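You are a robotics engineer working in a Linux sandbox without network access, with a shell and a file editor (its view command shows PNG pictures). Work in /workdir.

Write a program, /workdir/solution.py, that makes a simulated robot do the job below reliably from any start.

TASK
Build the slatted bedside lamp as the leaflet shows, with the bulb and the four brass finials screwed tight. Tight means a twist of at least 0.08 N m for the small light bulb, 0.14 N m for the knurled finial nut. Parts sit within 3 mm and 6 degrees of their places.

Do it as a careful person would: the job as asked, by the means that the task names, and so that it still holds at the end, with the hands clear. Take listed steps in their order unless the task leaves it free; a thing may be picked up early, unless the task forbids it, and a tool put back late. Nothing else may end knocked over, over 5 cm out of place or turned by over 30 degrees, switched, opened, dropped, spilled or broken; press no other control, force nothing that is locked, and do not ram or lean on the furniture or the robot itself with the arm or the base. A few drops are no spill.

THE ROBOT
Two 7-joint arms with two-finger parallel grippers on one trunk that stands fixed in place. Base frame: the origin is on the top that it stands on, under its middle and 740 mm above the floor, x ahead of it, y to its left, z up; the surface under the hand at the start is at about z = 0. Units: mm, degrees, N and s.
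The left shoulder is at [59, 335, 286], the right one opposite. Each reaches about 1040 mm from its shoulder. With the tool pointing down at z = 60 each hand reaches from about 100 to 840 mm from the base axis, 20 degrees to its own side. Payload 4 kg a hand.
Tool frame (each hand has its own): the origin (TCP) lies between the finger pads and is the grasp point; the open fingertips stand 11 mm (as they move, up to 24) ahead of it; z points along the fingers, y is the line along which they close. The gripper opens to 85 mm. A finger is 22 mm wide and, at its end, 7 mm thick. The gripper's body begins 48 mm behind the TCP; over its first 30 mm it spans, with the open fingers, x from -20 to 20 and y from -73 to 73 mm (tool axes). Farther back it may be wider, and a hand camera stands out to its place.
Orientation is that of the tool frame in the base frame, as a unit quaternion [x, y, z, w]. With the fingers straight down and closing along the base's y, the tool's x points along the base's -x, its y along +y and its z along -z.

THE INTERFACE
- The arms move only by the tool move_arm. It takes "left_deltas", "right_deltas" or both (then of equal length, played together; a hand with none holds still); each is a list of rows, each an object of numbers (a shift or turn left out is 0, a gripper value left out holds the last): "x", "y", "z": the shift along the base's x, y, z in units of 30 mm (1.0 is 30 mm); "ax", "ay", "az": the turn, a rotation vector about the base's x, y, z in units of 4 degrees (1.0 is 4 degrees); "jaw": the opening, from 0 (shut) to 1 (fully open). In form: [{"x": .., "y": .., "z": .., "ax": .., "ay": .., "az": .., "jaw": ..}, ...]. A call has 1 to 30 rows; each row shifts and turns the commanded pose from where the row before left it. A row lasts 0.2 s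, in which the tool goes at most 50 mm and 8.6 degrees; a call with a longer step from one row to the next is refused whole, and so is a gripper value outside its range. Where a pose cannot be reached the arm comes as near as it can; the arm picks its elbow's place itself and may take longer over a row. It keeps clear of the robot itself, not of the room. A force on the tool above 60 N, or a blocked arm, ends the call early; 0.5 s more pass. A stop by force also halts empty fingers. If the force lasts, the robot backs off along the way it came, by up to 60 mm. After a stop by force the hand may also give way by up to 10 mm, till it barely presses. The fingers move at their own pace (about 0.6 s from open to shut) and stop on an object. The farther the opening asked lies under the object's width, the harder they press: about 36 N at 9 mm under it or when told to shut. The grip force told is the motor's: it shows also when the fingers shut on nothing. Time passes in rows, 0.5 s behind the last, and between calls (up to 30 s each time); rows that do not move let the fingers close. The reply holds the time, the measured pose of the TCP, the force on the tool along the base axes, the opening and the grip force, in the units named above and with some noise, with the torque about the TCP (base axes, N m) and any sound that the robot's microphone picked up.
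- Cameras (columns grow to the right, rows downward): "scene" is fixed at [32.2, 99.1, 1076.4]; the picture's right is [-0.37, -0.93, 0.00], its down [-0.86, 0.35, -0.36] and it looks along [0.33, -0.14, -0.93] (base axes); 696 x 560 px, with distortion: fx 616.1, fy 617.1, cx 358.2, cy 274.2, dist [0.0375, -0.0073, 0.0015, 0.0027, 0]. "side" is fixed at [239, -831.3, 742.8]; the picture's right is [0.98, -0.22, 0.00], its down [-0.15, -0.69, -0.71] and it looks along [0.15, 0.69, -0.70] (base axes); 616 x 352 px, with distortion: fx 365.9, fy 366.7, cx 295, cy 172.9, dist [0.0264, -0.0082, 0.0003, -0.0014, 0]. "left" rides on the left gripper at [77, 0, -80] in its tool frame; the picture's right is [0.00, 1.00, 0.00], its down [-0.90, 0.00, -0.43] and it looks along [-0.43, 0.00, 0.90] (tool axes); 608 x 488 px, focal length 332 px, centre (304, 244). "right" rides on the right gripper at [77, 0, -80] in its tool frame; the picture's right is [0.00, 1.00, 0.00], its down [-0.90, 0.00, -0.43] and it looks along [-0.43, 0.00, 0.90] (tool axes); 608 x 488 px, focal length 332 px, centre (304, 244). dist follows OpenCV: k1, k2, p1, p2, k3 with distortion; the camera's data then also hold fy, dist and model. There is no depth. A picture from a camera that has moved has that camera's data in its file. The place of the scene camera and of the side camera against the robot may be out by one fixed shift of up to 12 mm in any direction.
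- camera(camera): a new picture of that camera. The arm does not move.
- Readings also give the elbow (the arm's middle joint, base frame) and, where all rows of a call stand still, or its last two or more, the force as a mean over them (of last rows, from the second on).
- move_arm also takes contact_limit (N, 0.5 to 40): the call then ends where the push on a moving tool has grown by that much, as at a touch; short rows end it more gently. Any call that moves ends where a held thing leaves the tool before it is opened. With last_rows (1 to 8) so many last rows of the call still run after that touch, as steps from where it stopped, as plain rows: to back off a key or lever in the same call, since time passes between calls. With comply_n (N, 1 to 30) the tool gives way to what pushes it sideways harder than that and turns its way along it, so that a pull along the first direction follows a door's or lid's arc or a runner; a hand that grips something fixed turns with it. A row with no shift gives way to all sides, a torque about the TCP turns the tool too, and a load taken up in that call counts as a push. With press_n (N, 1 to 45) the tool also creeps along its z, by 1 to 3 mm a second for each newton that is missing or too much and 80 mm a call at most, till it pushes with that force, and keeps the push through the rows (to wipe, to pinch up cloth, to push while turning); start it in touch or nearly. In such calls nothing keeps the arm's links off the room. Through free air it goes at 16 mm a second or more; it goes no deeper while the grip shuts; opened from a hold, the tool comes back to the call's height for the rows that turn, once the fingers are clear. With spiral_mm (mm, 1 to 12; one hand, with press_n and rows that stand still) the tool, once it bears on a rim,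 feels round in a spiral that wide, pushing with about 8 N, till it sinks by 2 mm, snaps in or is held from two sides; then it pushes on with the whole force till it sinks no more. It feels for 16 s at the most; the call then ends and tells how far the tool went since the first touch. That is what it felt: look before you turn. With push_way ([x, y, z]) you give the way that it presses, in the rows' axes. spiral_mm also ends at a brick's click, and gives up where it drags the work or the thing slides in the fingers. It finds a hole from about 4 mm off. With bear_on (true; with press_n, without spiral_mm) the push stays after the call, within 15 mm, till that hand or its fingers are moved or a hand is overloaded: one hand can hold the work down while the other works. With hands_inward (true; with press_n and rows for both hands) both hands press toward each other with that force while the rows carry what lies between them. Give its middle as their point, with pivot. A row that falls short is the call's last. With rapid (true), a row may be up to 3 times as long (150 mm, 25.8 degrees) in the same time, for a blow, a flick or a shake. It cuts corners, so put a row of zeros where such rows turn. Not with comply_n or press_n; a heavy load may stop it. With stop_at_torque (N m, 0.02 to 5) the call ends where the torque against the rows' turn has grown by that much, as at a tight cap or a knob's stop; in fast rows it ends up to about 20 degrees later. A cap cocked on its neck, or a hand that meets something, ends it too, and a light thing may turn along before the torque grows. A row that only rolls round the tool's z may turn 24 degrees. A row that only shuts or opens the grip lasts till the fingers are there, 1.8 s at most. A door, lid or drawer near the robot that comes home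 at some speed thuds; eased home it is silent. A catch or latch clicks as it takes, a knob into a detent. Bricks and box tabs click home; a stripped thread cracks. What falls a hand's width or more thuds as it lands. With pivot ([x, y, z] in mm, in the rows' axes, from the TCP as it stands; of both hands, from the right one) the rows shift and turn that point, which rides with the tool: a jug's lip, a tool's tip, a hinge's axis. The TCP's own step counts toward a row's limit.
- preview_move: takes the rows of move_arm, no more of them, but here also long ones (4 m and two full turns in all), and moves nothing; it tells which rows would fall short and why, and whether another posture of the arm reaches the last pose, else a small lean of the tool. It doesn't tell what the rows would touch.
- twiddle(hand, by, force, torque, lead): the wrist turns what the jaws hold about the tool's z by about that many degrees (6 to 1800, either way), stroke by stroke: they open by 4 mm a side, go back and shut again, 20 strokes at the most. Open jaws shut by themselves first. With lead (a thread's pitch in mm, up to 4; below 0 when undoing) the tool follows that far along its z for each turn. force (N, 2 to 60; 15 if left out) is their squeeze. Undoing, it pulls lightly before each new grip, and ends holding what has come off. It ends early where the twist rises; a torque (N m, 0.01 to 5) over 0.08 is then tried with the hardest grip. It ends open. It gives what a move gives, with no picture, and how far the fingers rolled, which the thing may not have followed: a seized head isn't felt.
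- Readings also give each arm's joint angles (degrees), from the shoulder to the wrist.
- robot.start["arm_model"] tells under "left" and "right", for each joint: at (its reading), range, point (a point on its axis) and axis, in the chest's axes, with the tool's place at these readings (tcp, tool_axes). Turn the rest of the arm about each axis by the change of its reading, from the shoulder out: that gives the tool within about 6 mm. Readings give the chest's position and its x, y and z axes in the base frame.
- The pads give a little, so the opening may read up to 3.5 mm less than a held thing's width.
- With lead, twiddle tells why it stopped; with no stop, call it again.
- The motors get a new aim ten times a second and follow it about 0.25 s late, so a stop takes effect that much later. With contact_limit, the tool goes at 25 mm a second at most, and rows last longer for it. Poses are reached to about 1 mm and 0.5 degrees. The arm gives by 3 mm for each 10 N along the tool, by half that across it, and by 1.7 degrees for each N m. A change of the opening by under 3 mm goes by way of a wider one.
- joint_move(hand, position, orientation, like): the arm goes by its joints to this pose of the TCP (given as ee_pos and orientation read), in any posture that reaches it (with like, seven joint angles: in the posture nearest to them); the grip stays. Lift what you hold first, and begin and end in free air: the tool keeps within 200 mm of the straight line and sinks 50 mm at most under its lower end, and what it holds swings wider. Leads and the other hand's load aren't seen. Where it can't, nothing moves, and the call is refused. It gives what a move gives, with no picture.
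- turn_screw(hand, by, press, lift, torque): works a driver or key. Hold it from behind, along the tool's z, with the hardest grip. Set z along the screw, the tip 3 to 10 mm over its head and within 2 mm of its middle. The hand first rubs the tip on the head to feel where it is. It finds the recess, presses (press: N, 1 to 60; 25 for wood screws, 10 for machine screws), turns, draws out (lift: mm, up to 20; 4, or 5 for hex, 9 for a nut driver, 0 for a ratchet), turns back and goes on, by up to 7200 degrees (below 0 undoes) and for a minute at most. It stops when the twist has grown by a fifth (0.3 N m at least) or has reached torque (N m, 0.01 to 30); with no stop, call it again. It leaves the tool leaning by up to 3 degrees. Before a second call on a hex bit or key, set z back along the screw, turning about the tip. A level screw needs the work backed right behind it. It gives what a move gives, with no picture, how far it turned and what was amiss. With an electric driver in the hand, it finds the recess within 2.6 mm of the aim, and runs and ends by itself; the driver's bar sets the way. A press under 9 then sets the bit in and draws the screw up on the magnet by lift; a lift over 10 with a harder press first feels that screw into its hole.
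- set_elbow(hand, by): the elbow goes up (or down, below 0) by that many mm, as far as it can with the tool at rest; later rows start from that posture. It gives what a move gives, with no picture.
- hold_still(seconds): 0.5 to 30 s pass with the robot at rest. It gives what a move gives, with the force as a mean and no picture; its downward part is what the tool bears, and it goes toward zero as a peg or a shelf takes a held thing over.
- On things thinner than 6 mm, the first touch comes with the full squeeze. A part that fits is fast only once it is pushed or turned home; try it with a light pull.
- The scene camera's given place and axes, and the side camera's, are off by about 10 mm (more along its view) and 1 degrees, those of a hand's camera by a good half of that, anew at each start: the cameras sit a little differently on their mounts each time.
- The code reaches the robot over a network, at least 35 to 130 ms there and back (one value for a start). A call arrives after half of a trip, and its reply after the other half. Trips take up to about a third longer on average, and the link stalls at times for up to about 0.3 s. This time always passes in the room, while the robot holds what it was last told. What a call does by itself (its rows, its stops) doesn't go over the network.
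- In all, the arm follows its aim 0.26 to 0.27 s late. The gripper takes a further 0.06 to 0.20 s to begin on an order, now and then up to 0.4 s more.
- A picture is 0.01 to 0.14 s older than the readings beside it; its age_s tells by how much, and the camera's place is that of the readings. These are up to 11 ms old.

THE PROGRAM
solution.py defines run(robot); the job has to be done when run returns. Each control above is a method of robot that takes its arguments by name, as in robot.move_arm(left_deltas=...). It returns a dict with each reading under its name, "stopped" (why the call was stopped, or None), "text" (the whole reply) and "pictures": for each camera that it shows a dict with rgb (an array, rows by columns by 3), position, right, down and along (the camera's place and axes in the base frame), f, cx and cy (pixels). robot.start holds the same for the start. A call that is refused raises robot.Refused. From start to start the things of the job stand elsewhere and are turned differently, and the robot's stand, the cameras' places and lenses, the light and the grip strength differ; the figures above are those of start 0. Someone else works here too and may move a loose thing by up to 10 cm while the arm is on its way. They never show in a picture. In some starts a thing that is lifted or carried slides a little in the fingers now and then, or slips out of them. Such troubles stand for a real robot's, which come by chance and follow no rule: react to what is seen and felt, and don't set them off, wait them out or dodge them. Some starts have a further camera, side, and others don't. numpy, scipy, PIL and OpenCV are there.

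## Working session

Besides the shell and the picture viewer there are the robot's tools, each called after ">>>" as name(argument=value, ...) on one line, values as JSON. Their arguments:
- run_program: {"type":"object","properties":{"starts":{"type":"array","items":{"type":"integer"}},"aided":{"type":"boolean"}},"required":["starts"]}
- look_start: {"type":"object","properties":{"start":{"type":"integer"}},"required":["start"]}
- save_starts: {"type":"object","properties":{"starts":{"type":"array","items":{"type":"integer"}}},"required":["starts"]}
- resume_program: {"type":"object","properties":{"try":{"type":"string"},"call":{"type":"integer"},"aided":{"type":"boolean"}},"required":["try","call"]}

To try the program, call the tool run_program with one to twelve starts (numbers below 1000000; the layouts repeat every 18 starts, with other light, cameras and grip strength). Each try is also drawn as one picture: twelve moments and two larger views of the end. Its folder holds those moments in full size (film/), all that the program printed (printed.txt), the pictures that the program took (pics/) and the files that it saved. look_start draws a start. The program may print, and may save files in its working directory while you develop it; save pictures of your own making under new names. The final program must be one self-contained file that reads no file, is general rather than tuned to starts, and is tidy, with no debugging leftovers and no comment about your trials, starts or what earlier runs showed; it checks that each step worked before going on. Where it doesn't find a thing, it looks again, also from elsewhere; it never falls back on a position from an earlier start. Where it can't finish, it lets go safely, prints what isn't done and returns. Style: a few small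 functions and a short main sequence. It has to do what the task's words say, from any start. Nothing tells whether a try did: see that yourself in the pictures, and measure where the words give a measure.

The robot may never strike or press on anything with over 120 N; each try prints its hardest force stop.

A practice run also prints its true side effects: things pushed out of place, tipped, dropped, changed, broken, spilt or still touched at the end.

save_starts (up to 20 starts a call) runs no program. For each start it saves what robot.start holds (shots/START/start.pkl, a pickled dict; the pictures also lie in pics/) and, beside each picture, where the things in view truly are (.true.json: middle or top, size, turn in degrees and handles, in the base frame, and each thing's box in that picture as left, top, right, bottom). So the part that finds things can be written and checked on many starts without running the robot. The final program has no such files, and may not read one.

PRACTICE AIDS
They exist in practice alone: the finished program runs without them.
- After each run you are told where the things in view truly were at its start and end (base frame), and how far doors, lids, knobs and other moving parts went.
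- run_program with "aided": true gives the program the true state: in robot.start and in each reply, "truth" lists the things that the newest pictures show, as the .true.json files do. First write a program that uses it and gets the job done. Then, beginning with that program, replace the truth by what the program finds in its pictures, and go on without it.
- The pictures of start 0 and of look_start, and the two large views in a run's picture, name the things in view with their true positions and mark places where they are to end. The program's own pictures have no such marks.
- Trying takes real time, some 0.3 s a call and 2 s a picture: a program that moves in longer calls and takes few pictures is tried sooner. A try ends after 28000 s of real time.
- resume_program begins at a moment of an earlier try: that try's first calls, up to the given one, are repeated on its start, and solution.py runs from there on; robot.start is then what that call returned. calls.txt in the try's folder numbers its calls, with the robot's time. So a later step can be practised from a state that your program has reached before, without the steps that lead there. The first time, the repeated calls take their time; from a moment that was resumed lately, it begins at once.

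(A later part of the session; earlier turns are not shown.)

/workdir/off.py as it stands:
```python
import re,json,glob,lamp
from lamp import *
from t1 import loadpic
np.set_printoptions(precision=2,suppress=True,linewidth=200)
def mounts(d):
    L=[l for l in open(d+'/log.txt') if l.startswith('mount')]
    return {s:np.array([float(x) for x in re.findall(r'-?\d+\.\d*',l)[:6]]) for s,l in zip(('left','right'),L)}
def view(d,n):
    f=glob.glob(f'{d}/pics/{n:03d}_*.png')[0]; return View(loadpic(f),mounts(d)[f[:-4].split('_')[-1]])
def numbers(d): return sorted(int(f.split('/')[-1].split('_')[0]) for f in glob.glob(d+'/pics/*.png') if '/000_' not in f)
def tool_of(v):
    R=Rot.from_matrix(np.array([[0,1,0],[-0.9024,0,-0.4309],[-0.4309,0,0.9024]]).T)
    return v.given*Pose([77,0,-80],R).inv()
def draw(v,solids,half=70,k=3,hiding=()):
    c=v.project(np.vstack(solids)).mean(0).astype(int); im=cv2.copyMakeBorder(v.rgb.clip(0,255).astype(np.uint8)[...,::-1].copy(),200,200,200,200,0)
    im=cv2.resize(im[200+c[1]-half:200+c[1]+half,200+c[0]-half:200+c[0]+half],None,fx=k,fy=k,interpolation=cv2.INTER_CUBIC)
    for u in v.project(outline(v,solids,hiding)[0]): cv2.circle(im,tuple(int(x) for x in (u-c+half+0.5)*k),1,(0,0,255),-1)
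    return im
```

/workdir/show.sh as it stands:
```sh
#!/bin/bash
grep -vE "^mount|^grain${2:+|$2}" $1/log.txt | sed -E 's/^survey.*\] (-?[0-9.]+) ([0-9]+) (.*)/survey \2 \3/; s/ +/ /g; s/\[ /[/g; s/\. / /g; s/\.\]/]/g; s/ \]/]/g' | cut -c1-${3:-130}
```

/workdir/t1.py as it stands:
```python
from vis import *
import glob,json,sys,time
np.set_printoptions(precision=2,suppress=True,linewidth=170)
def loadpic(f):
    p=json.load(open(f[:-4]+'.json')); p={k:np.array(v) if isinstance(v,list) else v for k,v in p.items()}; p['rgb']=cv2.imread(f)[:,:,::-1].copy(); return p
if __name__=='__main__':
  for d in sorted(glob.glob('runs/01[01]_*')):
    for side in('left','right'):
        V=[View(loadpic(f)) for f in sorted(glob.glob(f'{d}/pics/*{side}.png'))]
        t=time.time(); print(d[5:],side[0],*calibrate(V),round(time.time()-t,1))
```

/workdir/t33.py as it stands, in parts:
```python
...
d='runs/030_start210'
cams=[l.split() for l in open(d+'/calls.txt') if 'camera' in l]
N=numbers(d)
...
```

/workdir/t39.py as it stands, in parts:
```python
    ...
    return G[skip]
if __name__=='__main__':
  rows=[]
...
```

>>> run_program(starts=[300,301,302,303,304,305,306,307,308,309,310,311])

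```text
start 300: the program ran to its end; ended at 2181 s after 857 calls; force stops 0; side effects: none; picture: runs/034_start300/film.png
truly, at the start (base frame, mm): lamp base middle [268.0, -140.0, 75.0], turned 90.0 degrees; frosted sleeve middle [571.0, -388.0, 52.0], turned -134.0 degrees; walnut slat middle [398.0, 316.0, 11.0], turned 39.0 degrees; walnut slat middle [216.0, 141.0, 11.0], turned 2.0 degrees; maple slat middle [408.0, -580.0, 11.0], turned 180.0 degrees; maple slat middle [203.0, -400.0, 11.0], turned 169.0 degrees; walnut slat middle [257.0, 210.0, 11.0], turned -13.0 degrees; walnut slat middle [299.0, 98.0, 11.0], turned -5.0 degrees; maple slat middle [573.0, -288.0, 11.0], turned 179.0 degrees; maple slat middle [375.0, -299.0, 11.0], turned -166.0 degrees; walnut slat middle [287.0, 34.0, 11.0], turned 4.0 degrees; walnut slat middle [328.0, -28.0, 11.0], turned -4.0 degrees; small light bulb middle [513.0, -148.0, 39.0], turned 149.0 degrees; knurled finial nut middle [409.0, -104.0, 11.0], turned 162.0 degrees; knurled finial nut middle [415.0, -153.0, 11.0], turned 160.0 degrees; knurled finial nut middle [423.0, 157.0, 11.0], turned -93.0 degrees
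truly, at the end (base frame, mm): lamp base middle [267.0, -138.0, 75.0], turned 89.0 degrees; frosted sleeve middle [266.0, -139.0, 82.0], turned -38.0 degrees; walnut slat middle [211.0, -137.0, 129.0], turned -91.0 degrees; walnut slat middle [323.0, -140.0, 85.0], turned 89.0 degrees; maple slat middle [268.0, -82.0, 107.0], turned 179.0 degrees; maple slat middle [265.0, -194.0, 63.0], turned -1.0 degrees; walnut slat middle [322.0, -140.0, 129.0], turned 88.0 degrees; walnut slat middle [211.0, -137.0, 85.0], turned -91.0 degrees; maple slat middle [265.0, -194.0, 107.0], turned 179.0 degrees; maple slat middle [268.0, -83.0, 63.0], turned 178.0 degrees; walnut slat middle [211.0, -137.0, 41.0], turned -92.0 degrees; walnut slat middle [323.0, -140.0, 41.0], turned -91.0 degrees; small light bulb middle [267.0, -138.0, 78.0], turned 49.0 degrees; knurled finial nut middle [212.0, -81.0, 151.0], turned -92.0 degrees; knurled finial nut middle [209.0, -193.0, 151.0], turned -156.0 degrees; knurled finial nut middle [324.0, -84.0, 151.0], turned -178.0 degrees

start 301: the program ran to its end; ended at 2202 s after 893 calls; force stops 0; side effects: none; picture: runs/034_start301/film.png
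truly, at the start (base frame, mm): lamp base middle [359.0, -43.0, 75.0], turned -71.0 degrees; frosted sleeve middle [562.0, -346.0, 52.0], turned -24.0 degrees; walnut slat middle [429.0, 397.0, 11.0], turned 11.0 degrees; walnut slat middle [402.0, 302.0, 11.0], turned -19.0 degrees; maple slat middle [236.0, -424.0, 11.0], turned -137.0 degrees; maple slat middle [171.0, -224.0, 11.0], turned 81.0 degrees; walnut slat middle [516.0, 133.0, 11.0], turned -109.0 degrees; walnut slat middle [326.0, 236.0, 11.0], turned -173.0 degrees; maple slat middle [575.0, -178.0, 11.0], turned -42.0 degrees; maple slat middle [336.0, -244.0, 11.0], turned -132.0 degrees; walnut slat middle [240.0, 143.0, 11.0], turned -2.0 degrees; walnut slat middle [178.0, -17.0, 11.0], turned 112.0 degrees; small light bulb middle [538.0, -58.0, 39.0], turned -64.0 degrees; knurled finial nut middle [470.0, 236.0, 11.0], turned 168.0 degrees; knurled finial nut middle [219.0, 240.0, 11.0], turned -159.0 degrees; knurled finial nut middle [286.0, 325.0, 11.0], turned -41.0 degrees
truly, at the end (base frame, mm): lamp base middle [361.0, -44.0, 75.0], turned -72.0 degrees; frosted sleeve middle [361.0, -44.0, 82.0], turned 30.0 degrees; walnut slat middle [307.0, -60.0, 129.0], turned -72.0 degrees; walnut slat middle [414.0, -27.0, 129.0], turned -72.0 degrees; maple slat middle [344.0, 9.0, 107.0], turned 18.0 degrees; maple slat middle [378.0, -97.0, 107.0], turned 18.0 degrees; walnut slat middle [308.0, -61.0, 85.0], turned -72.0 degrees; walnut slat middle [414.0, -27.0, 85.0], turned 108.0 degrees; maple slat middle [378.0, -98.0, 63.0], turned 18.0 degrees; maple slat middle [344.0, 10.0, 63.0], turned -162.0 degrees; walnut slat middle [308.0, -61.0, 41.0], turned -72.0 degrees; walnut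 slat middle [415.0, -27.0, 41.0], turned 108.0 degrees; small light bulb middle [361.0, -44.0, 78.0], turned -55.0 degrees; knurled finial nut middle [325.0, -114.0, 151.0], turned 79.0 degrees; knurled finial nut middle [431.0, -80.0, 151.0], turned 128.0 degrees; knurled finial nut middle [397.0, 27.0, 151.0], turned 137.0 degrees

start 302: the program ran to its end; ended at 2145 s after 902 calls; force stops 0; side effects: none; picture: runs/034_start302/film.png
truly, at the start (base frame, mm): lamp base middle [382.0, 40.0, 75.0], turned 172.0 degrees; frosted sleeve middle [147.0, -199.0, 52.0], turned 163.0 degrees; walnut slat middle [357.0, 438.0, 11.0], turned -175.0 degrees; walnut slat middle [402.0, 370.0, 11.0], turned 0.0 degrees; maple slat middle [316.0, -135.0, 11.0], turned -42.0 degrees; maple slat middle [368.0, -343.0, 11.0], turned -62.0 degrees; walnut slat middle [277.0, 275.0, 11.0], turned 1.0 degrees; walnut slat middle [283.0, 202.0, 11.0], turned 19.0 degrees; maple slat middle [196.0, 65.0, 11.0], turned 83.0 degrees; maple slat middle [410.0, -162.0, 11.0], turned -83.0 degrees; walnut slat middle [539.0, 321.0, 11.0], turned 82.0 degrees; walnut slat middle [553.0, -3.0, 11.0], turned -63.0 degrees; small light bulb middle [524.0, -262.0, 39.0], turned 58.0 degrees; knurled finial nut middle [195.0, 460.0, 11.0], turned 0.0 degrees; knurled finial nut middle [396.0, 294.0, 11.0], turned 127.0 degrees; knurled finial nut middle [424.0, 180.0, 11.0], turned -167.0 degrees
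truly, at the end (base frame, mm): lamp base middle [381.0, 39.0, 75.0], turned 170.0 degrees; frosted sleeve middle [382.0, 40.0, 82.0], turned 176.0 degrees; walnut slat middle [371.0, -15.0, 129.0], turned 170.0 degrees; walnut slat middle [391.0, 94.0, 129.0], turned -11.0 degrees; maple slat middle [326.0, 49.0, 63.0], turned 80.0 degrees; maple slat middle [327.0, 50.0, 107.0], turned 80.0 degrees; walnut slat middle [371.0, -15.0, 85.0], turned -10.0 degrees; walnut slat middle [392.0, 95.0, 41.0], turned -10.0 degrees; maple slat middle [436.0, 29.0, 63.0], turned 80.0 degrees; maple slat middle [436.0, 29.0, 107.0], turned -100.0 degrees; walnut slat middle [392.0, 95.0, 85.0], turned 169.0 degrees; walnut slat middle [371.0, -16.0, 41.0], turned -10.0 degrees; small light bulb middle [381.0, 39.0, 78.0], turned 131.0 degrees; knurled finial nut middle [336.0, 105.0, 151.0], turned -99.0 degrees; knurled finial nut middle [447.0, 84.0, 151.0], turned 110.0 degrees; knurled finial nut middle [316.0, -5.0, 151.0], turned 118.0 degrees

start 303: the program ran to its end; ended at 1292 s after 742 calls; force stops 0; side effects: none; picture: runs/034_start303/film.png
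truly, at the start (base frame, mm): lamp base middle [352.0, -87.0, 75.0], turned 4.0 degrees; frosted sleeve middle [413.0, -378.0, 52.0], turned -59.0 degrees; walnut slat middle [395.0, 195.0, 11.0], turned 176.0 degrees; walnut slat middle [423.0, 360.0, 11.0], turned -169.0 degrees; maple slat middle [575.0, -345.0, 11.0], turned -159.0 degrees; maple slat middle [272.0, -290.0, 11.0], turned -162.0 degrees; walnut slat middle [269.0, 290.0, 11.0], turned -166.0 degrees; walnut slat middle [535.0, -78.0, 11.0], turned 175.0 degrees; maple slat middle [177.0, -27.0, 11.0], turned 81.0 degrees; maple slat middle [193.0, -411.0, 11.0], turned 2.0 degrees; walnut slat middle [348.0, 146.0, 11.0], turned 7.0 degrees; walnut slat middle [319.0, 66.0, 11.0], turned -17.0 degrees; small light bulb middle [570.0, -236.0, 39.0], turned 91.0 degrees; knurled finial nut middle [520.0, 238.0, 11.0], turned 72.0 degrees; knurled finial nut middle [190.0, 230.0, 11.0], turned 89.0 degrees; knurled finial nut middle [520.0, 65.0, 11.0], turned -148.0 degrees
truly, at the end (base frame, mm): lamp base middle [351.0, -87.0, 75.0], turned 4.0 degrees; frosted sleeve middle [351.0, -85.0, 82.0], turned -53.0 degrees; walnut slat middle [356.0, -143.0, 85.0], turned -175.0 degrees; walnut slat middle [423.0, 360.0, 11.0], turned -169.0 degrees; maple slat middle [296.0, -92.0, 63.0], turned -86.0 degrees; maple slat middle [407.0, -82.0, 63.0], turned 95.0 degrees; walnut slat middle [269.0, 290.0, 11.0], turned -166.0 degrees; walnut slat middle [347.0, -31.0, 41.0], turned -176.0 degrees; maple slat middle [117.0, -7.0, 11.0], turned 84.0 degrees; maple slat middle [296.0, -91.0, 107.0], turned -86.0 degrees; walnut slat middle [348.0, -31.0, 85.0], turned 4.0 degrees; walnut slat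 middle [356.0, -143.0, 41.0], turned 4.0 degrees; small light bulb middle [351.0, -87.0, 78.0], turned 92.0 degrees; knurled finial nut middle [520.0, 238.0, 11.0], turned 72.0 degrees; knurled finial nut middle [190.0, 230.0, 11.0], turned 89.0 degrees; knurled finial nut middle [520.0, 65.0, 11.0], turned -148.0 degrees
Not mounted: maple
Not mounted: walnut
Not mounted: walnut
Not mounted: nut
Not mounted: nut
Not mounted: nut
Not mounted: nut

start 304: the program ran to its end; ended at 1895 s after 749 calls; force stops 0; side effects: none; picture: runs/034_start304/film.png
truly, at the start (base frame, mm): lamp base middle [379.0, -194.0, 75.0], turned 43.0 degrees; frosted sleeve middle [244.0, -558.0, 52.0], turned -151.0 degrees; walnut slat middle [253.0, 276.0, 11.0], turned 178.0 degrees; walnut slat middle [146.0, 133.0, 11.0], turned 147.0 degrees; maple slat middle [482.0, -537.0, 11.0], turned 2.0 degrees; maple slat middle [295.0, -422.0, 11.0], turned -16.0 degrees; walnut slat middle [424.0, 137.0, 11.0], turned 89.0 degrees; walnut slat middle [305.0, 103.0, 11.0], turned -24.0 degrees; maple slat middle [330.0, -345.0, 11.0], turned 3.0 degrees; maple slat middle [576.0, -263.0, 11.0], turned 106.0 degrees; walnut slat middle [364.0, 24.0, 11.0], turned 6.0 degrees; walnut slat middle [285.0, -45.0, 11.0], turned -178.0 degrees; small light bulb middle [537.0, -450.0, 39.0], turned 18.0 degrees; knurled finial nut middle [472.0, 126.0, 11.0], turned -10.0 degrees; knurled finial nut middle [341.0, 344.0, 11.0], turned 119.0 degrees; knurled finial nut middle [455.0, -36.0, 11.0], turned 162.0 degrees
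truly, at the end (base frame, mm): lamp base middle [379.0, -194.0, 75.0], turned 43.0 degrees; frosted sleeve middle [379.0, -193.0, 82.0], turned -58.0 degrees; walnut slat middle [341.0, -152.0, 129.0], turned -137.0 degrees; walnut slat middle [417.0, -235.0, 129.0], turned 43.0 degrees; maple slat middle [420.0, -155.0, 107.0], turned -47.0 degrees; maple slat middle [339.0, -232.0, 107.0], turned -47.0 degrees; walnut slat middle [418.0, -235.0, 85.0], turned 43.0 degrees; walnut slat middle [341.0, -153.0, 85.0], turned -137.0 degrees; maple slat middle [420.0, -156.0, 63.0], turned -47.0 degrees; maple slat middle [339.0, -232.0, 63.0], turned 133.0 degrees; walnut slat middle [341.0, -153.0, 41.0], turned -137.0 degrees; walnut slat middle [417.0, -234.0, 41.0], turned -137.0 degrees; small light bulb middle [379.0, -194.0, 78.0], turned 76.0 degrees; knurled finial nut middle [300.0, -192.0, 151.0], turned -62.0 degrees; knurled finial nut middle [458.0, -196.0, 151.0], turned -10.0 degrees; knurled finial nut middle [381.0, -115.0, 151.0], turned 147.0 degrees

start 305: the program ran to its end; ended at 5129 s after 3041 calls; force stops 0; side effects: none; picture: runs/034_start305/film.png
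truly, at the start (base frame, mm): lamp base middle [358.0, -283.0, 75.0], turned -1.0 degrees; frosted sleeve middle [554.0, -567.0, 52.0], turned -81.0 degrees; walnut slat middle [445.0, 205.0, 11.0], turned 124.0 degrees; walnut slat middle [243.0, 89.0, 11.0], turned -11.0 degrees; maple slat middle [145.0, -508.0, 11.0], turned -34.0 degrees; maple slat middle [263.0, -656.0, 11.0], turned 52.0 degrees; walnut slat middle [310.0, 226.0, 11.0], turned 96.0 degrees; walnut slat middle [357.0, -13.0, 11.0], turned -2.0 degrees; maple slat middle [257.0, -410.0, 11.0], turned -1.0 degrees; maple slat middle [318.0, -489.0, 11.0], turned 23.0 degrees; walnut slat middle [294.0, -147.0, 11.0], turned 12.0 degrees; walnut slat middle [181.0, -67.0, 11.0], turned -11.0 degrees; small light bulb middle [494.0, -367.0, 39.0], turned 16.0 degrees; knurled finial nut middle [487.0, -100.0, 11.0], turned -15.0 degrees; knurled finial nut middle [370.0, 27.0, 11.0], turned 58.0 degrees; knurled finial nut middle [499.0, 8.0, 11.0], turned 12.0 degrees
truly, at the end (base frame, mm): lamp base middle [359.0, -281.0, 75.0], turned 0.0 degrees; frosted sleeve middle [358.0, -280.0, 82.0], turned -59.0 degrees; walnut slat middle [359.0, -225.0, 85.0], turned 0.0 degrees; walnut slat middle [359.0, -338.0, 91.0], turned 0.0 degrees; maple slat middle [415.0, -281.0, 111.0], turned 89.0 degrees; maple slat middle [303.0, -281.0, 110.0], turned 90.0 degrees; walnut slat middle [358.0, -225.0, 130.0], turned 0.0 degrees; walnut slat middle [359.0, -337.0, 41.0], turned 0.0 degrees; maple slat middle [303.0, -281.0, 63.0], turned 89.0 degrees; maple slat middle [415.0, -281.0, 63.0], turned 90.0 degrees; walnut slat middle [358.0, -226.0, 41.0], turned 0.0 degrees; walnut slat middle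 [386.0, -310.0, 80.0], turned 14.0 degrees; small light bulb middle [359.0, -281.0, 78.0], turned 16.0 degrees; knurled finial nut middle [487.0, -100.0, 11.0], turned -15.0 degrees; knurled finial nut middle [370.0, 27.0, 11.0], turned 58.0 degrees; knurled finial nut middle [499.0, 8.0, 11.0], turned 12.0 degrees
Not mounted: walnut
Not mounted: nut
Not mounted: nut
Not mounted: nut
Not mounted: nut

start 306: the program ran to its end; ended at 1950 s after 730 calls; force stops 0; side effects: none; picture: runs/034_start306/film.png
truly, at the start (base frame, mm): lamp base middle [299.0, -106.0, 75.0], turned -91.0 degrees; frosted sleeve middle [419.0, -409.0, 52.0], turned -51.0 degrees; walnut slat middle [261.0, 276.0, 11.0], turned 2.0 degrees; walnut slat middle [370.0, 118.0, 11.0], turned -2.0 degrees; maple slat middle [206.0, -358.0, 11.0], turned 3.0 degrees; maple slat middle [324.0, -504.0, 11.0], turned -21.0 degrees; walnut slat middle [359.0, 231.0, 11.0], turned 2.0 degrees; walnut slat middle [496.0, 304.0, 11.0], turned -93.0 degrees; maple slat middle [180.0, -222.0, 11.0], turned 1.0 degrees; maple slat middle [406.0, -240.0, 11.0], turned -12.0 degrees; walnut slat middle [252.0, 372.0, 11.0], turned -149.0 degrees; walnut slat middle [227.0, 37.0, 11.0], turned -26.0 degrees; small light bulb middle [620.0, -191.0, 39.0], turned -113.0 degrees; knurled finial nut middle [436.0, -175.0, 11.0], turned 123.0 degrees; knurled finial nut middle [494.0, -160.0, 11.0], turned 107.0 degrees; knurled finial nut middle [447.0, 187.0, 11.0], turned -140.0 degrees
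truly, at the end (base frame, mm): lamp base middle [297.0, -108.0, 75.0], turned -92.0 degrees; frosted sleeve middle [297.0, -109.0, 82.0], turned -47.0 degrees; walnut slat middle [353.0, -111.0, 85.0], turned 88.0 degrees; walnut slat middle [241.0, -106.0, 41.0], turned -92.0 degrees; maple slat middle [296.0, -164.0, 107.0], turned -2.0 degrees; maple slat middle [300.0, -53.0, 107.0], turned -2.0 degrees; walnut slat middle [242.0, -106.0, 85.0], turned -92.0 degrees; walnut slat middle [353.0, -111.0, 129.0], turned -92.0 degrees; maple slat middle [299.0, -52.0, 63.0], turned -2.0 degrees; maple slat middle [295.0, -164.0, 63.0], turned 178.0 degrees; walnut slat middle [241.0, -107.0, 129.0], turned 88.0 degrees; walnut slat middle [353.0, -110.0, 41.0], turned -92.0 degrees; small light bulb middle [297.0, -108.0, 78.0], turned -119.0 degrees; knurled finial nut middle [239.0, -162.0, 151.0], turned -173.0 degrees; knurled finial nut middle [351.0, -166.0, 151.0], turned 63.0 degrees; knurled finial nut middle [355.0, -54.0, 151.0], turned 130.0 degrees

start 307: the program ran to its end; ended at 1950 s after 772 calls; force stops 0; side effects: none; picture: runs/034_start307/film.png
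truly, at the start (base frame, mm): lamp base middle [350.0, 71.0, 75.0], turned -14.0 degrees; frosted sleeve middle [421.0, -327.0, 52.0], turned -82.0 degrees; walnut slat middle [434.0, 472.0, 11.0], turned -87.0 degrees; walnut slat middle [204.0, 384.0, 11.0], turned 176.0 degrees; maple slat middle [246.0, -182.0, 11.0], turned 174.0 degrees; maple slat middle [455.0, -221.0, 11.0], turned 12.0 degrees; walnut slat middle [245.0, 314.0, 11.0], turned 178.0 degrees; walnut slat middle [516.0, 483.0, 11.0], turned 99.0 degrees; maple slat middle [217.0, 33.0, 11.0], turned 85.0 degrees; maple slat middle [321.0, -117.0, 11.0], turned 172.0 degrees; walnut slat middle [259.0, 245.0, 11.0], turned 2.0 degrees; walnut slat middle [492.0, 78.0, 11.0], turned 90.0 degrees; small light bulb middle [305.0, -330.0, 39.0], turned 136.0 degrees; knurled finial nut middle [511.0, 224.0, 11.0], turned 31.0 degrees; knurled finial nut middle [438.0, 325.0, 11.0], turned -107.0 degrees; knurled finial nut middle [172.0, 24.0, 11.0], turned 8.0 degrees
truly, at the end (base frame, mm): lamp base middle [349.0, 72.0, 75.0], turned -15.0 degrees; frosted sleeve middle [348.0, 73.0, 82.0], turned -5.0 degrees; walnut slat middle [364.0, 125.0, 129.0], turned 165.0 degrees; walnut slat middle [364.0, 125.0, 85.0], turned 165.0 degrees; maple slat middle [403.0, 58.0, 107.0], turned 75.0 degrees; maple slat middle [295.0, 87.0, 107.0], turned 75.0 degrees; walnut slat middle [334.0, 18.0, 85.0], turned 165.0 degrees; walnut slat middle [335.0, 18.0, 129.0], turned -15.0 degrees; maple slat middle [295.0, 87.0, 63.0], turned -105.0 degrees; maple slat middle [403.0, 57.0, 63.0], turned -105.0 degrees; walnut slat middle [334.0, 18.0, 41.0], turned -15.0 degrees; walnut slat middle [364.0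, 125.0, 41.0], turned 165.0 degrees; small light bulb middle [349.0, 72.0, 78.0], turned -115.0 degrees; knurled finial nut middle [388.0, 3.0, 151.0], turned 75.0 degrees; knurled finial nut middle [418.0, 111.0, 151.0], turned -142.0 degrees; knurled finial nut middle [280.0, 33.0, 151.0], turned 39.0 degrees

start 308: the program ran to its end; ended at 2117 s after 868 calls; force stops 0; side effects: none; picture: runs/034_start308/film.png
truly, at the start (base frame, mm): lamp base middle [330.0, -100.0, 75.0], turned -90.0 degrees; frosted sleeve middle [144.0, -214.0, 52.0], turned 109.0 degrees; walnut slat middle [220.0, 368.0, 11.0], turned -122.0 degrees; walnut slat middle [184.0, 173.0, 11.0], turned -171.0 degrees; maple slat middle [408.0, -451.0, 11.0], turned 89.0 degrees; maple slat middle [187.0, -368.0, 11.0], turned 75.0 degrees; walnut slat middle [355.0, 349.0, 11.0], turned -26.0 degrees; walnut slat middle [234.0, 243.0, 11.0], turned -173.0 degrees; maple slat middle [177.0, -40.0, 11.0], turned 69.0 degrees; maple slat middle [531.0, -192.0, 11.0], turned -104.0 degrees; walnut slat middle [431.0, 106.0, 11.0], turned 0.0 degrees; walnut slat middle [467.0, -138.0, 11.0], turned 87.0 degrees; small light bulb middle [289.0, -413.0, 39.0], turned 157.0 degrees; knurled finial nut middle [317.0, -226.0, 11.0], turned 102.0 degrees; knurled finial nut middle [357.0, -304.0, 11.0], turned -12.0 degrees; knurled finial nut middle [459.0, -3.0, 11.0], turned 43.0 degrees
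truly, at the end (base frame, mm): lamp base middle [331.0, -102.0, 75.0], turned -90.0 degrees; frosted sleeve middle [331.0, -103.0, 82.0], turned -105.0 degrees; walnut slat middle [274.0, -102.0, 129.0], turned -90.0 degrees; walnut slat middle [275.0, -101.0, 85.0], turned -90.0 degrees; maple slat middle [331.0, -47.0, 107.0], turned -180.0 degrees; maple slat middle [331.0, -158.0, 107.0], turned -180.0 degrees; walnut slat middle [386.0, -103.0, 129.0], turned -90.0 degrees; walnut slat middle [387.0, -103.0, 85.0], turned -90.0 degrees; maple slat middle [331.0, -46.0, 63.0], turned 0.0 degrees; maple slat middle [331.0, -159.0, 63.0], turned 180.0 degrees; walnut slat middle [275.0, -102.0, 41.0], turned -90.0 degrees; walnut slat middle [386.0, -103.0, 41.0], turned 90.0 degrees; small light bulb middle [331.0, -102.0, 78.0], turned 125.0 degrees; knurled finial nut middle [275.0, -46.0, 151.0], turned -91.0 degrees; knurled finial nut middle [387.0, -158.0, 151.0], turned -39.0 degrees; knurled finial nut middle [275.0, -158.0, 151.0], turned -33.0 degrees

start 309: the program ran to its end; ended at 2025 s after 782 calls; force stops 0; side effects: none; picture: runs/034_start309/film.png
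truly, at the start (base frame, mm): lamp base middle [280.0, -148.0, 75.0], turned 10.0 degrees; frosted sleeve middle [398.0, -574.0, 52.0], turned 173.0 degrees; walnut slat middle [538.0, -47.0, 11.0], turned 98.0 degrees; walnut slat middle [231.0, 310.0, 11.0], turned 108.0 degrees; maple slat middle [607.0, -446.0, 11.0], turned 9.0 degrees; maple slat middle [188.0, -463.0, 11.0], turned -8.0 degrees; walnut slat middle [322.0, 249.0, 11.0], turned 110.0 degrees; walnut slat middle [207.0, 109.0, 11.0], turned -165.0 degrees; maple slat middle [292.0, -326.0, 11.0], turned -178.0 degrees; maple slat middle [243.0, -270.0, 11.0], turned 2.0 degrees; walnut slat middle [268.0, 37.0, 11.0], turned 12.0 degrees; walnut slat middle [309.0, -20.0, 11.0], turned 2.0 degrees; small light bulb middle [531.0, -195.0, 39.0], turned -2.0 degrees; knurled finial nut middle [523.0, 260.0, 11.0], turned -102.0 degrees; knurled finial nut middle [443.0, -108.0, 11.0], turned -127.0 degrees; knurled finial nut middle [376.0, 54.0, 11.0], turned -75.0 degrees
truly, at the end (base frame, mm): lamp base middle [278.0, -149.0, 75.0], turned 11.0 degrees; frosted sleeve middle [277.0, -149.0, 82.0], turned -139.0 degrees; walnut slat middle [290.0, -203.0, 85.0], turned 11.0 degrees; walnut slat middle [267.0, -93.0, 129.0], turned -169.0 degrees; maple slat middle [333.0, -138.0, 107.0], turned 102.0 degrees; maple slat middle [224.0, -160.0, 107.0], turned -78.0 degrees; walnut slat middle [289.0, -203.0, 129.0], turned -169.0 degrees; walnut slat middle [268.0, -93.0, 85.0], turned -169.0 degrees; maple slat middle [224.0, -160.0, 63.0], turned 101.0 degrees; maple slat middle [333.0, -137.0, 63.0], turned 102.0 degrees; walnut slat middle [268.0, -94.0, 41.0], turned 11.0 degrees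; walnut slat middle [289.0, -204.0, 41.0], turned -168.0 degrees; small light bulb middle [278.0, -149.0, 78.0], turned -2.0 degrees; knurled finial nut middle [344.0, -193.0, 151.0], turned -138.0 degrees; knurled finial nut middle [322.0, -83.0, 151.0], turned -171.0 degrees; knurled finial nut middle [212.0, -105.0, 151.0], turned -131.0 degrees

start 310: the program ran to its end; ended at 2093 s after 806 calls; force stops 0; side effects: none; picture: runs/034_start310/film.png
truly, at the start (base frame, mm): lamp base middle [351.0, -92.0, 75.0], turned -96.0 degrees; frosted sleeve middle [649.0, -139.0, 52.0], turned 10.0 degrees; walnut slat middle [132.0, 119.0, 11.0], turned -163.0 degrees; walnut slat middle [372.0, 347.0, 11.0], turned 165.0 degrees; maple slat middle [337.0, -278.0, 11.0], turned 8.0 degrees; maple slat middle [261.0, -367.0, 11.0], turned -26.0 degrees; walnut slat middle [316.0, 228.0, 11.0], turned -5.0 degrees; walnut slat middle [352.0, 142.0, 11.0], turned -14.0 degrees; maple slat middle [650.0, -234.0, 11.0], turned -11.0 degrees; maple slat middle [244.0, -227.0, 11.0], turned 4.0 degrees; walnut slat middle [339.0, 51.0, 11.0], turned 161.0 degrees; walnut slat middle [511.0, -46.0, 11.0], turned 107.0 degrees; small light bulb middle [468.0, -375.0, 39.0], turned -80.0 degrees; knurled finial nut middle [456.0, 77.0, 11.0], turned -14.0 degrees; knurled finial nut middle [183.0, -123.0, 11.0], turned 171.0 degrees; knurled finial nut middle [485.0, 143.0, 11.0], turned -24.0 degrees
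truly, at the end (base frame, mm): lamp base middle [351.0, -93.0, 75.0], turned -96.0 degrees; frosted sleeve middle [351.0, -95.0, 82.0], turned 51.0 degrees; walnut slat middle [406.0, -99.0, 85.0], turned -96.0 degrees; walnut slat middle [296.0, -87.0, 129.0], turned 84.0 degrees; maple slat middle [345.0, -149.0, 63.0], turned -6.0 degrees; maple slat middle [346.0, -148.0, 107.0], turned 174.0 degrees; walnut slat middle [406.0, -99.0, 129.0], turned -96.0 degrees; walnut slat middle [296.0, -88.0, 85.0], turned -96.0 degrees; maple slat middle [356.0, -37.0, 107.0], turned -6.0 degrees; maple slat middle [356.0, -37.0, 63.0], turned -6.0 degrees; walnut slat middle [406.0, -99.0, 41.0], turned 84.0 degrees; walnut slat middle [295.0, -87.0, 41.0], turned 84.0 degrees; small light bulb middle [351.0, -93.0, 78.0], turned 11.0 degrees; knurled finial nut middle [290.0, -143.0, 151.0], turned -98.0 degrees; knurled finial nut middle [301.0, -32.0, 151.0], turned 127.0 degrees; knurled finial nut middle [401.0, -154.0, 151.0], turned -111.0 degrees

start 311: the program ran to its end; ended at 2758 s after 1243 calls; force stops 0; side effects: none; picture: runs/034_start311/film.png
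truly, at the start (base frame, mm): lamp base middle [366.0, -18.0, 75.0], turned -82.0 degrees; frosted sleeve middle [237.0, -179.0, 52.0], turned 40.0 degrees; walnut slat middle [381.0, 401.0, 11.0], turned -99.0 degrees; walnut slat middle [261.0, 309.0, 11.0], turned -4.0 degrees; maple slat middle [368.0, -486.0, 11.0], turned -116.0 degrees; maple slat middle [477.0, -315.0, 11.0], turned -15.0 degrees; walnut slat middle [295.0, 236.0, 11.0], turned -21.0 degrees; walnut slat middle [423.0, 144.0, 11.0], turned 174.0 degrees; maple slat middle [515.0, -8.0, 11.0], turned -98.0 degrees; maple slat middle [567.0, -179.0, 11.0], turned -29.0 degrees; walnut slat middle [143.0, 27.0, 11.0], turned -171.0 degrees; walnut slat middle [490.0, 370.0, 11.0], turned -147.0 degrees; small light bulb middle [339.0, -337.0, 39.0], turned -96.0 degrees; knurled finial nut middle [455.0, 190.0, 11.0], turned 100.0 degrees; knurled finial nut middle [538.0, 125.0, 11.0], turned 83.0 degrees; knurled finial nut middle [191.0, -56.0, 11.0], turned 30.0 degrees
truly, at the end (base frame, mm): lamp base middle [366.0, -18.0, 75.0], turned -82.0 degrees; frosted sleeve middle [365.0, -18.0, 82.0], turned 6.0 degrees; walnut slat middle [311.0, -25.0, 129.0], turned 98.0 degrees; walnut slat middle [422.0, -10.0, 85.0], turned -81.0 degrees; maple slat middle [359.0, 37.0, 107.0], turned 9.0 degrees; maple slat middle [375.0, -73.0, 107.0], turned 9.0 degrees; walnut slat middle [311.0, -25.0, 85.0], turned -82.0 degrees; walnut slat middle [421.0, -10.0, 41.0], turned 98.0 degrees; maple slat middle [358.0, 37.0, 63.0], turned -172.0 degrees; maple slat middle [374.0, -74.0, 63.0], turned 9.0 degrees; walnut slat middle [311.0, -27.0, 41.0], turned 98.0 degrees; walnut slat middle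 [421.0, -10.0, 129.0], turned 98.0 degrees; small light bulb middle [366.0, -18.0, 78.0], turned -78.0 degrees; knurled finial nut middle [430.0, -65.0, 151.0], turned 11.0 degrees; knurled finial nut middle [319.0, -81.0, 151.0], turned 150.0 degrees; knurled finial nut middle [303.0, 29.0, 151.0], turned 32.0 degrees
```

```bash
cd /workdir; cp lamp.py lamp_v5.py; for s in 300 301 302 304 306 307 308 309 310 311; do echo == $s $(grep -c spiral runs/034_start$s/log.txt) spirals; ./show.sh runs/034_start$s "seen|  at |lower|twiddle|pressed|lamp |check 1|held|rose to|lined|sank|slide|plan [a-z]* .*True|  in |spiral|aside|plan [a-z]* .*False|^survey.* 17 " 110; done; echo; ./show.sh runs/034_start303 "lower|twiddle|pressed|lamp |check 1|rose to|lined|sank" 130 | tail -32
```

```text
== 300 3 spirals
TROUBLE no suitable part is in sight and in reach @101.7
survey 16 ['bulb']
 check 6 [0.16 0.33 1.83] 0.18
 search bulb [586 -151 19]0.63 [396 244 21]0.07 [382 209 19]0.11 [379 165 37]0.16 [405 280 25]0.08 [389 144 19
 inspect bulb [586 -151 19] 4 False [584 -151 20] 72 0.67
plan bulbT [584 -151] right -177 False 129 [-16 1 60] 18 42.97 @293.5
 inspect bulb [541 -180 49] 6 False [545 -178 49] 0 0.75
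== 301 2 spirals
TROUBLE a part slipped out of the fingers @265.4
survey 16 []
 inspect sleeve [557 -378 52] 5 False [557 -379 52] 0 0.97
TROUBLE a part slipped out of the fingers @1025.7
survey 6 []
 inspect walnut [430 397 11] 5 False [430 397 11] 0 0.92
== 302 0 spirals
TROUBLE a part slipped out of the fingers @665.6
survey 9 ['walnut']
 check 6 [-0.8 0.12 7.78] 0.17
 search walnut [388 47 53]0.00 [520 322 14]0.83 [320 42 74]0.00 [377 -30 11]0.00 [461 -134 24]0.00 [400 111 21
 inspect walnut [520 322 14] 5 True [520 323 8] 0 0.89
plan walnutL [520 323] left -106 True 10 [0 0 30] 0 23.4 @871.9
 taken 16.0 [0.47 -0.35 -1.24]
 refused [244.41 210.26 280] 0.21
== 304 1 spirals
== 306 1 spirals
== 307 2 spirals
== 308 2 spirals
TROUBLE a part slipped out of the fingers @833.1
survey 8 []
 inspect maple [473 -454 11] 6 False [473 -453 11] 0 0.91
== 309 2 spirals
make room
== 310 5 spirals
TROUBLE the sleeve does not go into its place @373.8
survey 16 []
 inspect sleeve [179 -27 52] 3 False [179 -28 52] 0 0.96
== 311 3 spirals
survey 1 ['nut']
 check 6 [-1.54 0.25 -2.35] 0.47
 search nut [411 37 11]0.00 [388 19 66]0.29 [323 -17 11]0.00 [463 -249 11]0.00 [401 -58 11]0.00 [374 20 82]0.5
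 inspect nut [374 20 82] 6 False [376 19 79] 84 0.59
TROUBLE no suitable part is in sight and in reach @2025.0
survey 1 ['nut']
 check 6 [-1.8 0.26 -2.16] 0.45
 search nut [396 13 79]0.22 [408 43 11]0.00 [403 -39 57]0.21 [463 -248 11]0.00
TROUBLE no suitable part is in sight and in reach @2162.8
survey 1 ['nut']
 check 6 [-1.65 0.08 -2.28] 0.44
 search nut [386 16 71]0.29 [408 36 11]0.00 [402 -49 41]0.28 [327 -27 11]0.00 [354 -57 11]0.00 [462 -249 11]0.
TROUBLE no suitable part is in sight and in reach @2295.1
survey 1 ['nut']
 check 6 [-1.8 0.39 -2.04] 0.49
 search nut [411 37 11]0.00 [386 16 78]0.24 [325 -13 11]0.00 [462 -249 11]0.00 [321 -29 11]0.00
TROUBLE no suitable part is in sight and in reach @2440.0
survey 1 ['nut']
 check 6 [-1.69 0.21 -2.34] 0.48
 search nut [385 6 11]0.00 [407 42 11]0.00 [401 -52 11]0.00 [321 -23 11]0.00
TROUBLE no suitable part is in sight and in reach @2580.2
survey 1 ['nut']
 check 6 [-1.89 0.39 -2.04] 0.5

plan walnut [395 194] left -184 True 8 [0 0 30] 0 74.6 @608.1
 seen True [-0.28 -0.25] -0.04 0.98
 seen False [-0.01 -0.04] 0.0 0.97
 at [-0.42 1.16 -0.78]
 held 15.8 [0.1 0.11] -0.06 0.97
 slide 15.8 [0 0 -0.43] 0.0 0.98 [0.47 -0.7 -0.19]
plan maple [194 -412] right -178 False 91 [34 0 30] 15 107.25 @654.0
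 seen True [-0.78 0.21] 0.13 1.0
 seen False [0.2 -0.34] -0.01 0.9
 at [-0.3 -0.13 -0.33]
 held 16.1 [0.14 0.57] -0.23 0.96
 aside [330 -450 0] 45.0 148.92
 slide 16.1 [-0.53 0 -0.69] 2.09 0.75 [-0.6 -0.18 0.03]
plan maple [330 -449] right -135 True 8 [0 0 30] 0 184.92 @701.0
 seen True [0 -1.43] 0.21 0.99
 seen True [0.19 0.15] 0.02 0.97
 at [-0.89 0.31 -0.85]
 held 16.1 [0.06 0.86] 0.09 0.93
 slide 16.1 [0 0 0.15] 0.0 0.96 [-0.4 0.13 -0.3]
TROUBLE no suitable part is in sight and in reach @759.6
survey 8 []
TROUBLE no suitable part is in sight and in reach @842.9
survey 8 []
TROUBLE no suitable part is in sight and in reach @931.4
survey 8 []
TROUBLE no suitable part is in sight and in reach @1019.6
survey 8 []
TROUBLE no suitable part is in sight and in reach @1105.0
survey 8 []
TROUBLE no suitable part is in sight and in reach @1191.7
survey 8 []
TROUBLE no suitable part is in sight and in reach @1279.5
```

```bash
cd /workdir && ./show.sh runs/034_start305 "seen|  at |twiddle|pressed|rose to|sank|held" 120 | awk '/TROUBLE/{n++} n<3' | cut -c1-110 | grep -n "" | sed -n '12,140p' | awk -F: '{ $1=""; print }' | uniq | awk '/lower/{printf "%s;", $3; next} {print}'
```

```text
 plan sleeve [497 -554] right -203 True 9 [0 0 100] 0 164.59 @249.3
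  lamp [357.78 -283.35] -181.26 0.89
  slide 57.6 [-0 0 -0.1] 0.0 0.93 [0.68 -0.19 -0.37]
  lined [0.39 -0.06] [0.12 -0.38 -0.03] 39.56
30.3;  in [0.9 -0.25] -181
  lamp [357.75 -283.13] -181.22 0.85
  check 1 [1.07 -0.41 -0.59] 1.0
 plan walnut [294 -147] right -168 True 32 [0 0 30] 0 8.6 @291.2
  lamp [357.69 -283.11] -181.21 0.83
  slide 16.1 [-0 0 -0.06] 0.0 0.98 [0.7 -0.18 -0.21]
  lined [-0.24 -0.46] [-0.12 0.11 0.05] 153.6
136.1;93.6;  lamp [357.71 -282.75] -181.19 0.83
  check 1 [0.52 0.28 -1.13] 0.92
 plan walnut [357 -13] right -182 False 80 [30 -0 30] 0 22.54 @336.6
  aside [330 -30 0] -45.0 40.11
  slide 16.1 [0.82 0 -2.64] -3.35 0.82 [-0.21 -0.5 0.14]
0.0; plan walnut [331 -31] right -45 True 10 [0 0 30] 0 28.76 @376.4
  lamp [357.44 -282.94] -181.38 0.87
  slide 16.0 [0.47 0 -0.24] -2.0 0.76 [0.36 -0.44 -0.06]
  lined [-0.08 -1.14] [0.3 -0.14 -0.01] 153.46
149.9;136.1;92.6;  lamp [357.86 -283.22] -181.25 0.71
  check 1 [-0.15 -0.14 -0.51] 1.0
 plan maple [257 -410] right -181 False 93 [-26 0 30] 15 20.06 @433.8
  aside [540 -360 0] -225.0 40.11
  slide 16.4 [0 0 0.15] 0.0 0.97 [0.42 -0.23 0.13]
0.4; plan maple [542 -359] right -225 True 10 [0 0 30] 0 41.08 @470.5
  lamp [358.3 -283.09] -181.25 0.7
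  slide 16.2 [-0 0 -1.35] 0.0 0.98 [0.34 -0.35 -0.06]
  lined [-0.31 -0.2] [-0.03 -0.16 0.12] 153.62
135.8;91.5;  lamp [357.95 -283.05] -181.27 0.71
  check 1 [-0.15 -0.4 -1.55] 0.94
 plan maple [318 -489] right -157 True 8 [0 0 30] 0 61.41 @524.7
  lamp [358.1 -282.93] -181.34 0.67
  slide 15.9 [0 -0 -0.24] 0.0 1.0 [-0.12 -0.4 -0.09]
  lined [0.1 0] [0.41 0.23 -0.31] 153.64
129.5;93.7;  lamp [358.01 -283.01] -181.35 0.73
  check 1 [0.34 0.26 -1.18] 0.96
 plan walnut [182 -66] right -191 True 9 [0 0 30] 0 65.52 @566.5
  lamp [357.88 -282.69] -181.31 0.85
  slide 16.2 [0 0 4.14] 0.0 0.29 [0.71 -0.37 -0.51]
  lined [-1.25 -0.44] [0.22 0.22 -0.01] 155.11
131.3;90.7;  lamp [357.87 -282.89] -181.37 0.7
  check 1 [-0.22 0.26 11.97] 0.29
 survey 10 ['walnut']
  check 5 [-0.95 -0.02 5.35] 0.2
  search walnut [394 -323 92]0.42 [319 -263 76]0.33 [354 -233 34]0.00 [452 -424 19]0.00 [429 -280 21]0.00 [450 
  inspect walnut [394 -323 92] 5 False [392 -327 76] 86 0.12
  inspect walnut [319 -263 76] 6 False [320 -265 77] 79 0.15
 plan walnut [243 90] right -191 True 10 [0 0 30] 0 62.38 @839.5
  lamp [357.75 -282.43] -181.32 0.77
  slide 16.0 [0 0 -2.74] 0.0 0.3 [0.24 -0.43 0.05]
  lined [0.11 -0.35] [-0 0.02 0.07] 153.18
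149.9;149.7;149.9;149.6;149.5;149.7;149.6;149.5;149.3;149.4;  lamp [359.53 -281.45] -179.9 0.75
  slide 16.0 [0.26 -0 2.33] -1.04 0.44 [0.32 -0.18 -0.12]
  lined [-0.09 0.46] [0.12 0.01 0.05] 153.25
151.8;151.3;151.1;150.9;151.0;150.8;150.9;150.8;150.9;  lamp [359.67 -281.33] -179.86 0.75
  slide 16.0 [0 0 1.36] 0.0 0.55 [0.6 -0.31 -0.12]
  lined [-0.16 -0.32] [-0.11 0.35 -0.14] 153.31
152.0;151.7;151.8;152.0;150.1;150.0;149.9; TROUBLE the walnut does not go into its place @1043.4
  aside [540 -360 0] -225.0 37.24
  slide 16.0 [0.49 0 0.32] -0.15 0.4 [0.29 -0.47 -0.2]
-0.6; survey 10 ['walnut']
  inspect walnut [550 -371 11] 5 False [550 -371 11] 0 0.9
  check 5 [-1.14 0.32 5.06] 0.17
  search walnut [368 -291 87]0.00 [317 -274 32]0.00 [324 -336 81]0.31 [447 -390 26]0.14 [354 -213 24]0.00 [447 
  inspect walnut [324 -336 81] 5 True [324 -336 79] 83 0.17
 plan walnut [550 -371] right -225 True 10 [0 0 30] 0 39.84 @1283.0
  lamp [359.58 -281.26] -179.81 0.76
  slide 16.0 [0 0 -0.49] 0.0 0.95 [0.44 0.04 -0.26]
  lined [-0.07 -0.49] [0.06 0.04 -0.43] 153.61
140.4;136.1;130.1;92.0;  lamp [360.06 -281.8] -179.83 0.52
  check 1 [0.69 -0.82 12.56] 0.95
 plan walnut [446 206] left -236 False 69 [0 0 30] 0 88.82 @1343.6
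 TROUBLE a part slipped out of the fingers @1368.6
 survey 9 ['walnut']
  inspect walnut [445 207 11] 6 False [446 207 11] 0 0.84
  check 6 [0.64 -0.1 5.08] 0.22
  search walnut [397 -300 77]0.30 [324 -261 88]0.33 [342 -238 36]0.00 [443 -424 47]0.16 [366 -212 23]0.00 [355 
  inspect walnut [324 -261 88] 6 True [329 -264 89] 89 0.29
  inspect walnut [397 -300 77] 5 True [390 -306 75] 106 0.2
```

```bash
cd /workdir && cat > pic.py <<'E'
import sys
from off import *
def at(d,t0,t1):
    cams=[l.split() for l in open(d+'/calls.txt') if 'camera' in l]; N=numbers(d)
    return [(n,float(c[1])) for c,n in zip(cams,N) if t0<=float(c[1])<=t1]
def sheet(d,ns,out,cols=3,k=0.75):
    ims=[cv2.resize(view(d,n).rgb.clip(0,255).astype(np.uint8)[...,::-1],None,fx=k,fy=k,interpolation=cv2.INTER_AREA) for n in ns]
    for im,n in zip(ims,ns): cv2.putText(im,str(n),(5,20),0,0.6,(0,0,255),2)
    ims+=[ims[0]*0]*(-len(ims)%cols)
    cv2.imwrite(out,np.vstack([np.hstack(ims[i:i+cols]) for i in range(0,len(ims),cols)]))
if __name__=='__main__':
    d=sys.argv[1]; L=[x for r in sys.argv[3:] for x in at(d,*map(float,r.split('-')))]; print(L); sheet(d,[n for n,_ in L],sys.argv[2])
E
python pic.py runs/034_start305 v/a34.png 583-625 855-875
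```

```text
[(372, 584.0), (379, 589.8), (388, 604.2), (401, 620.0), (545, 859.7), (548, 864.3), (555, 870.2)]
```

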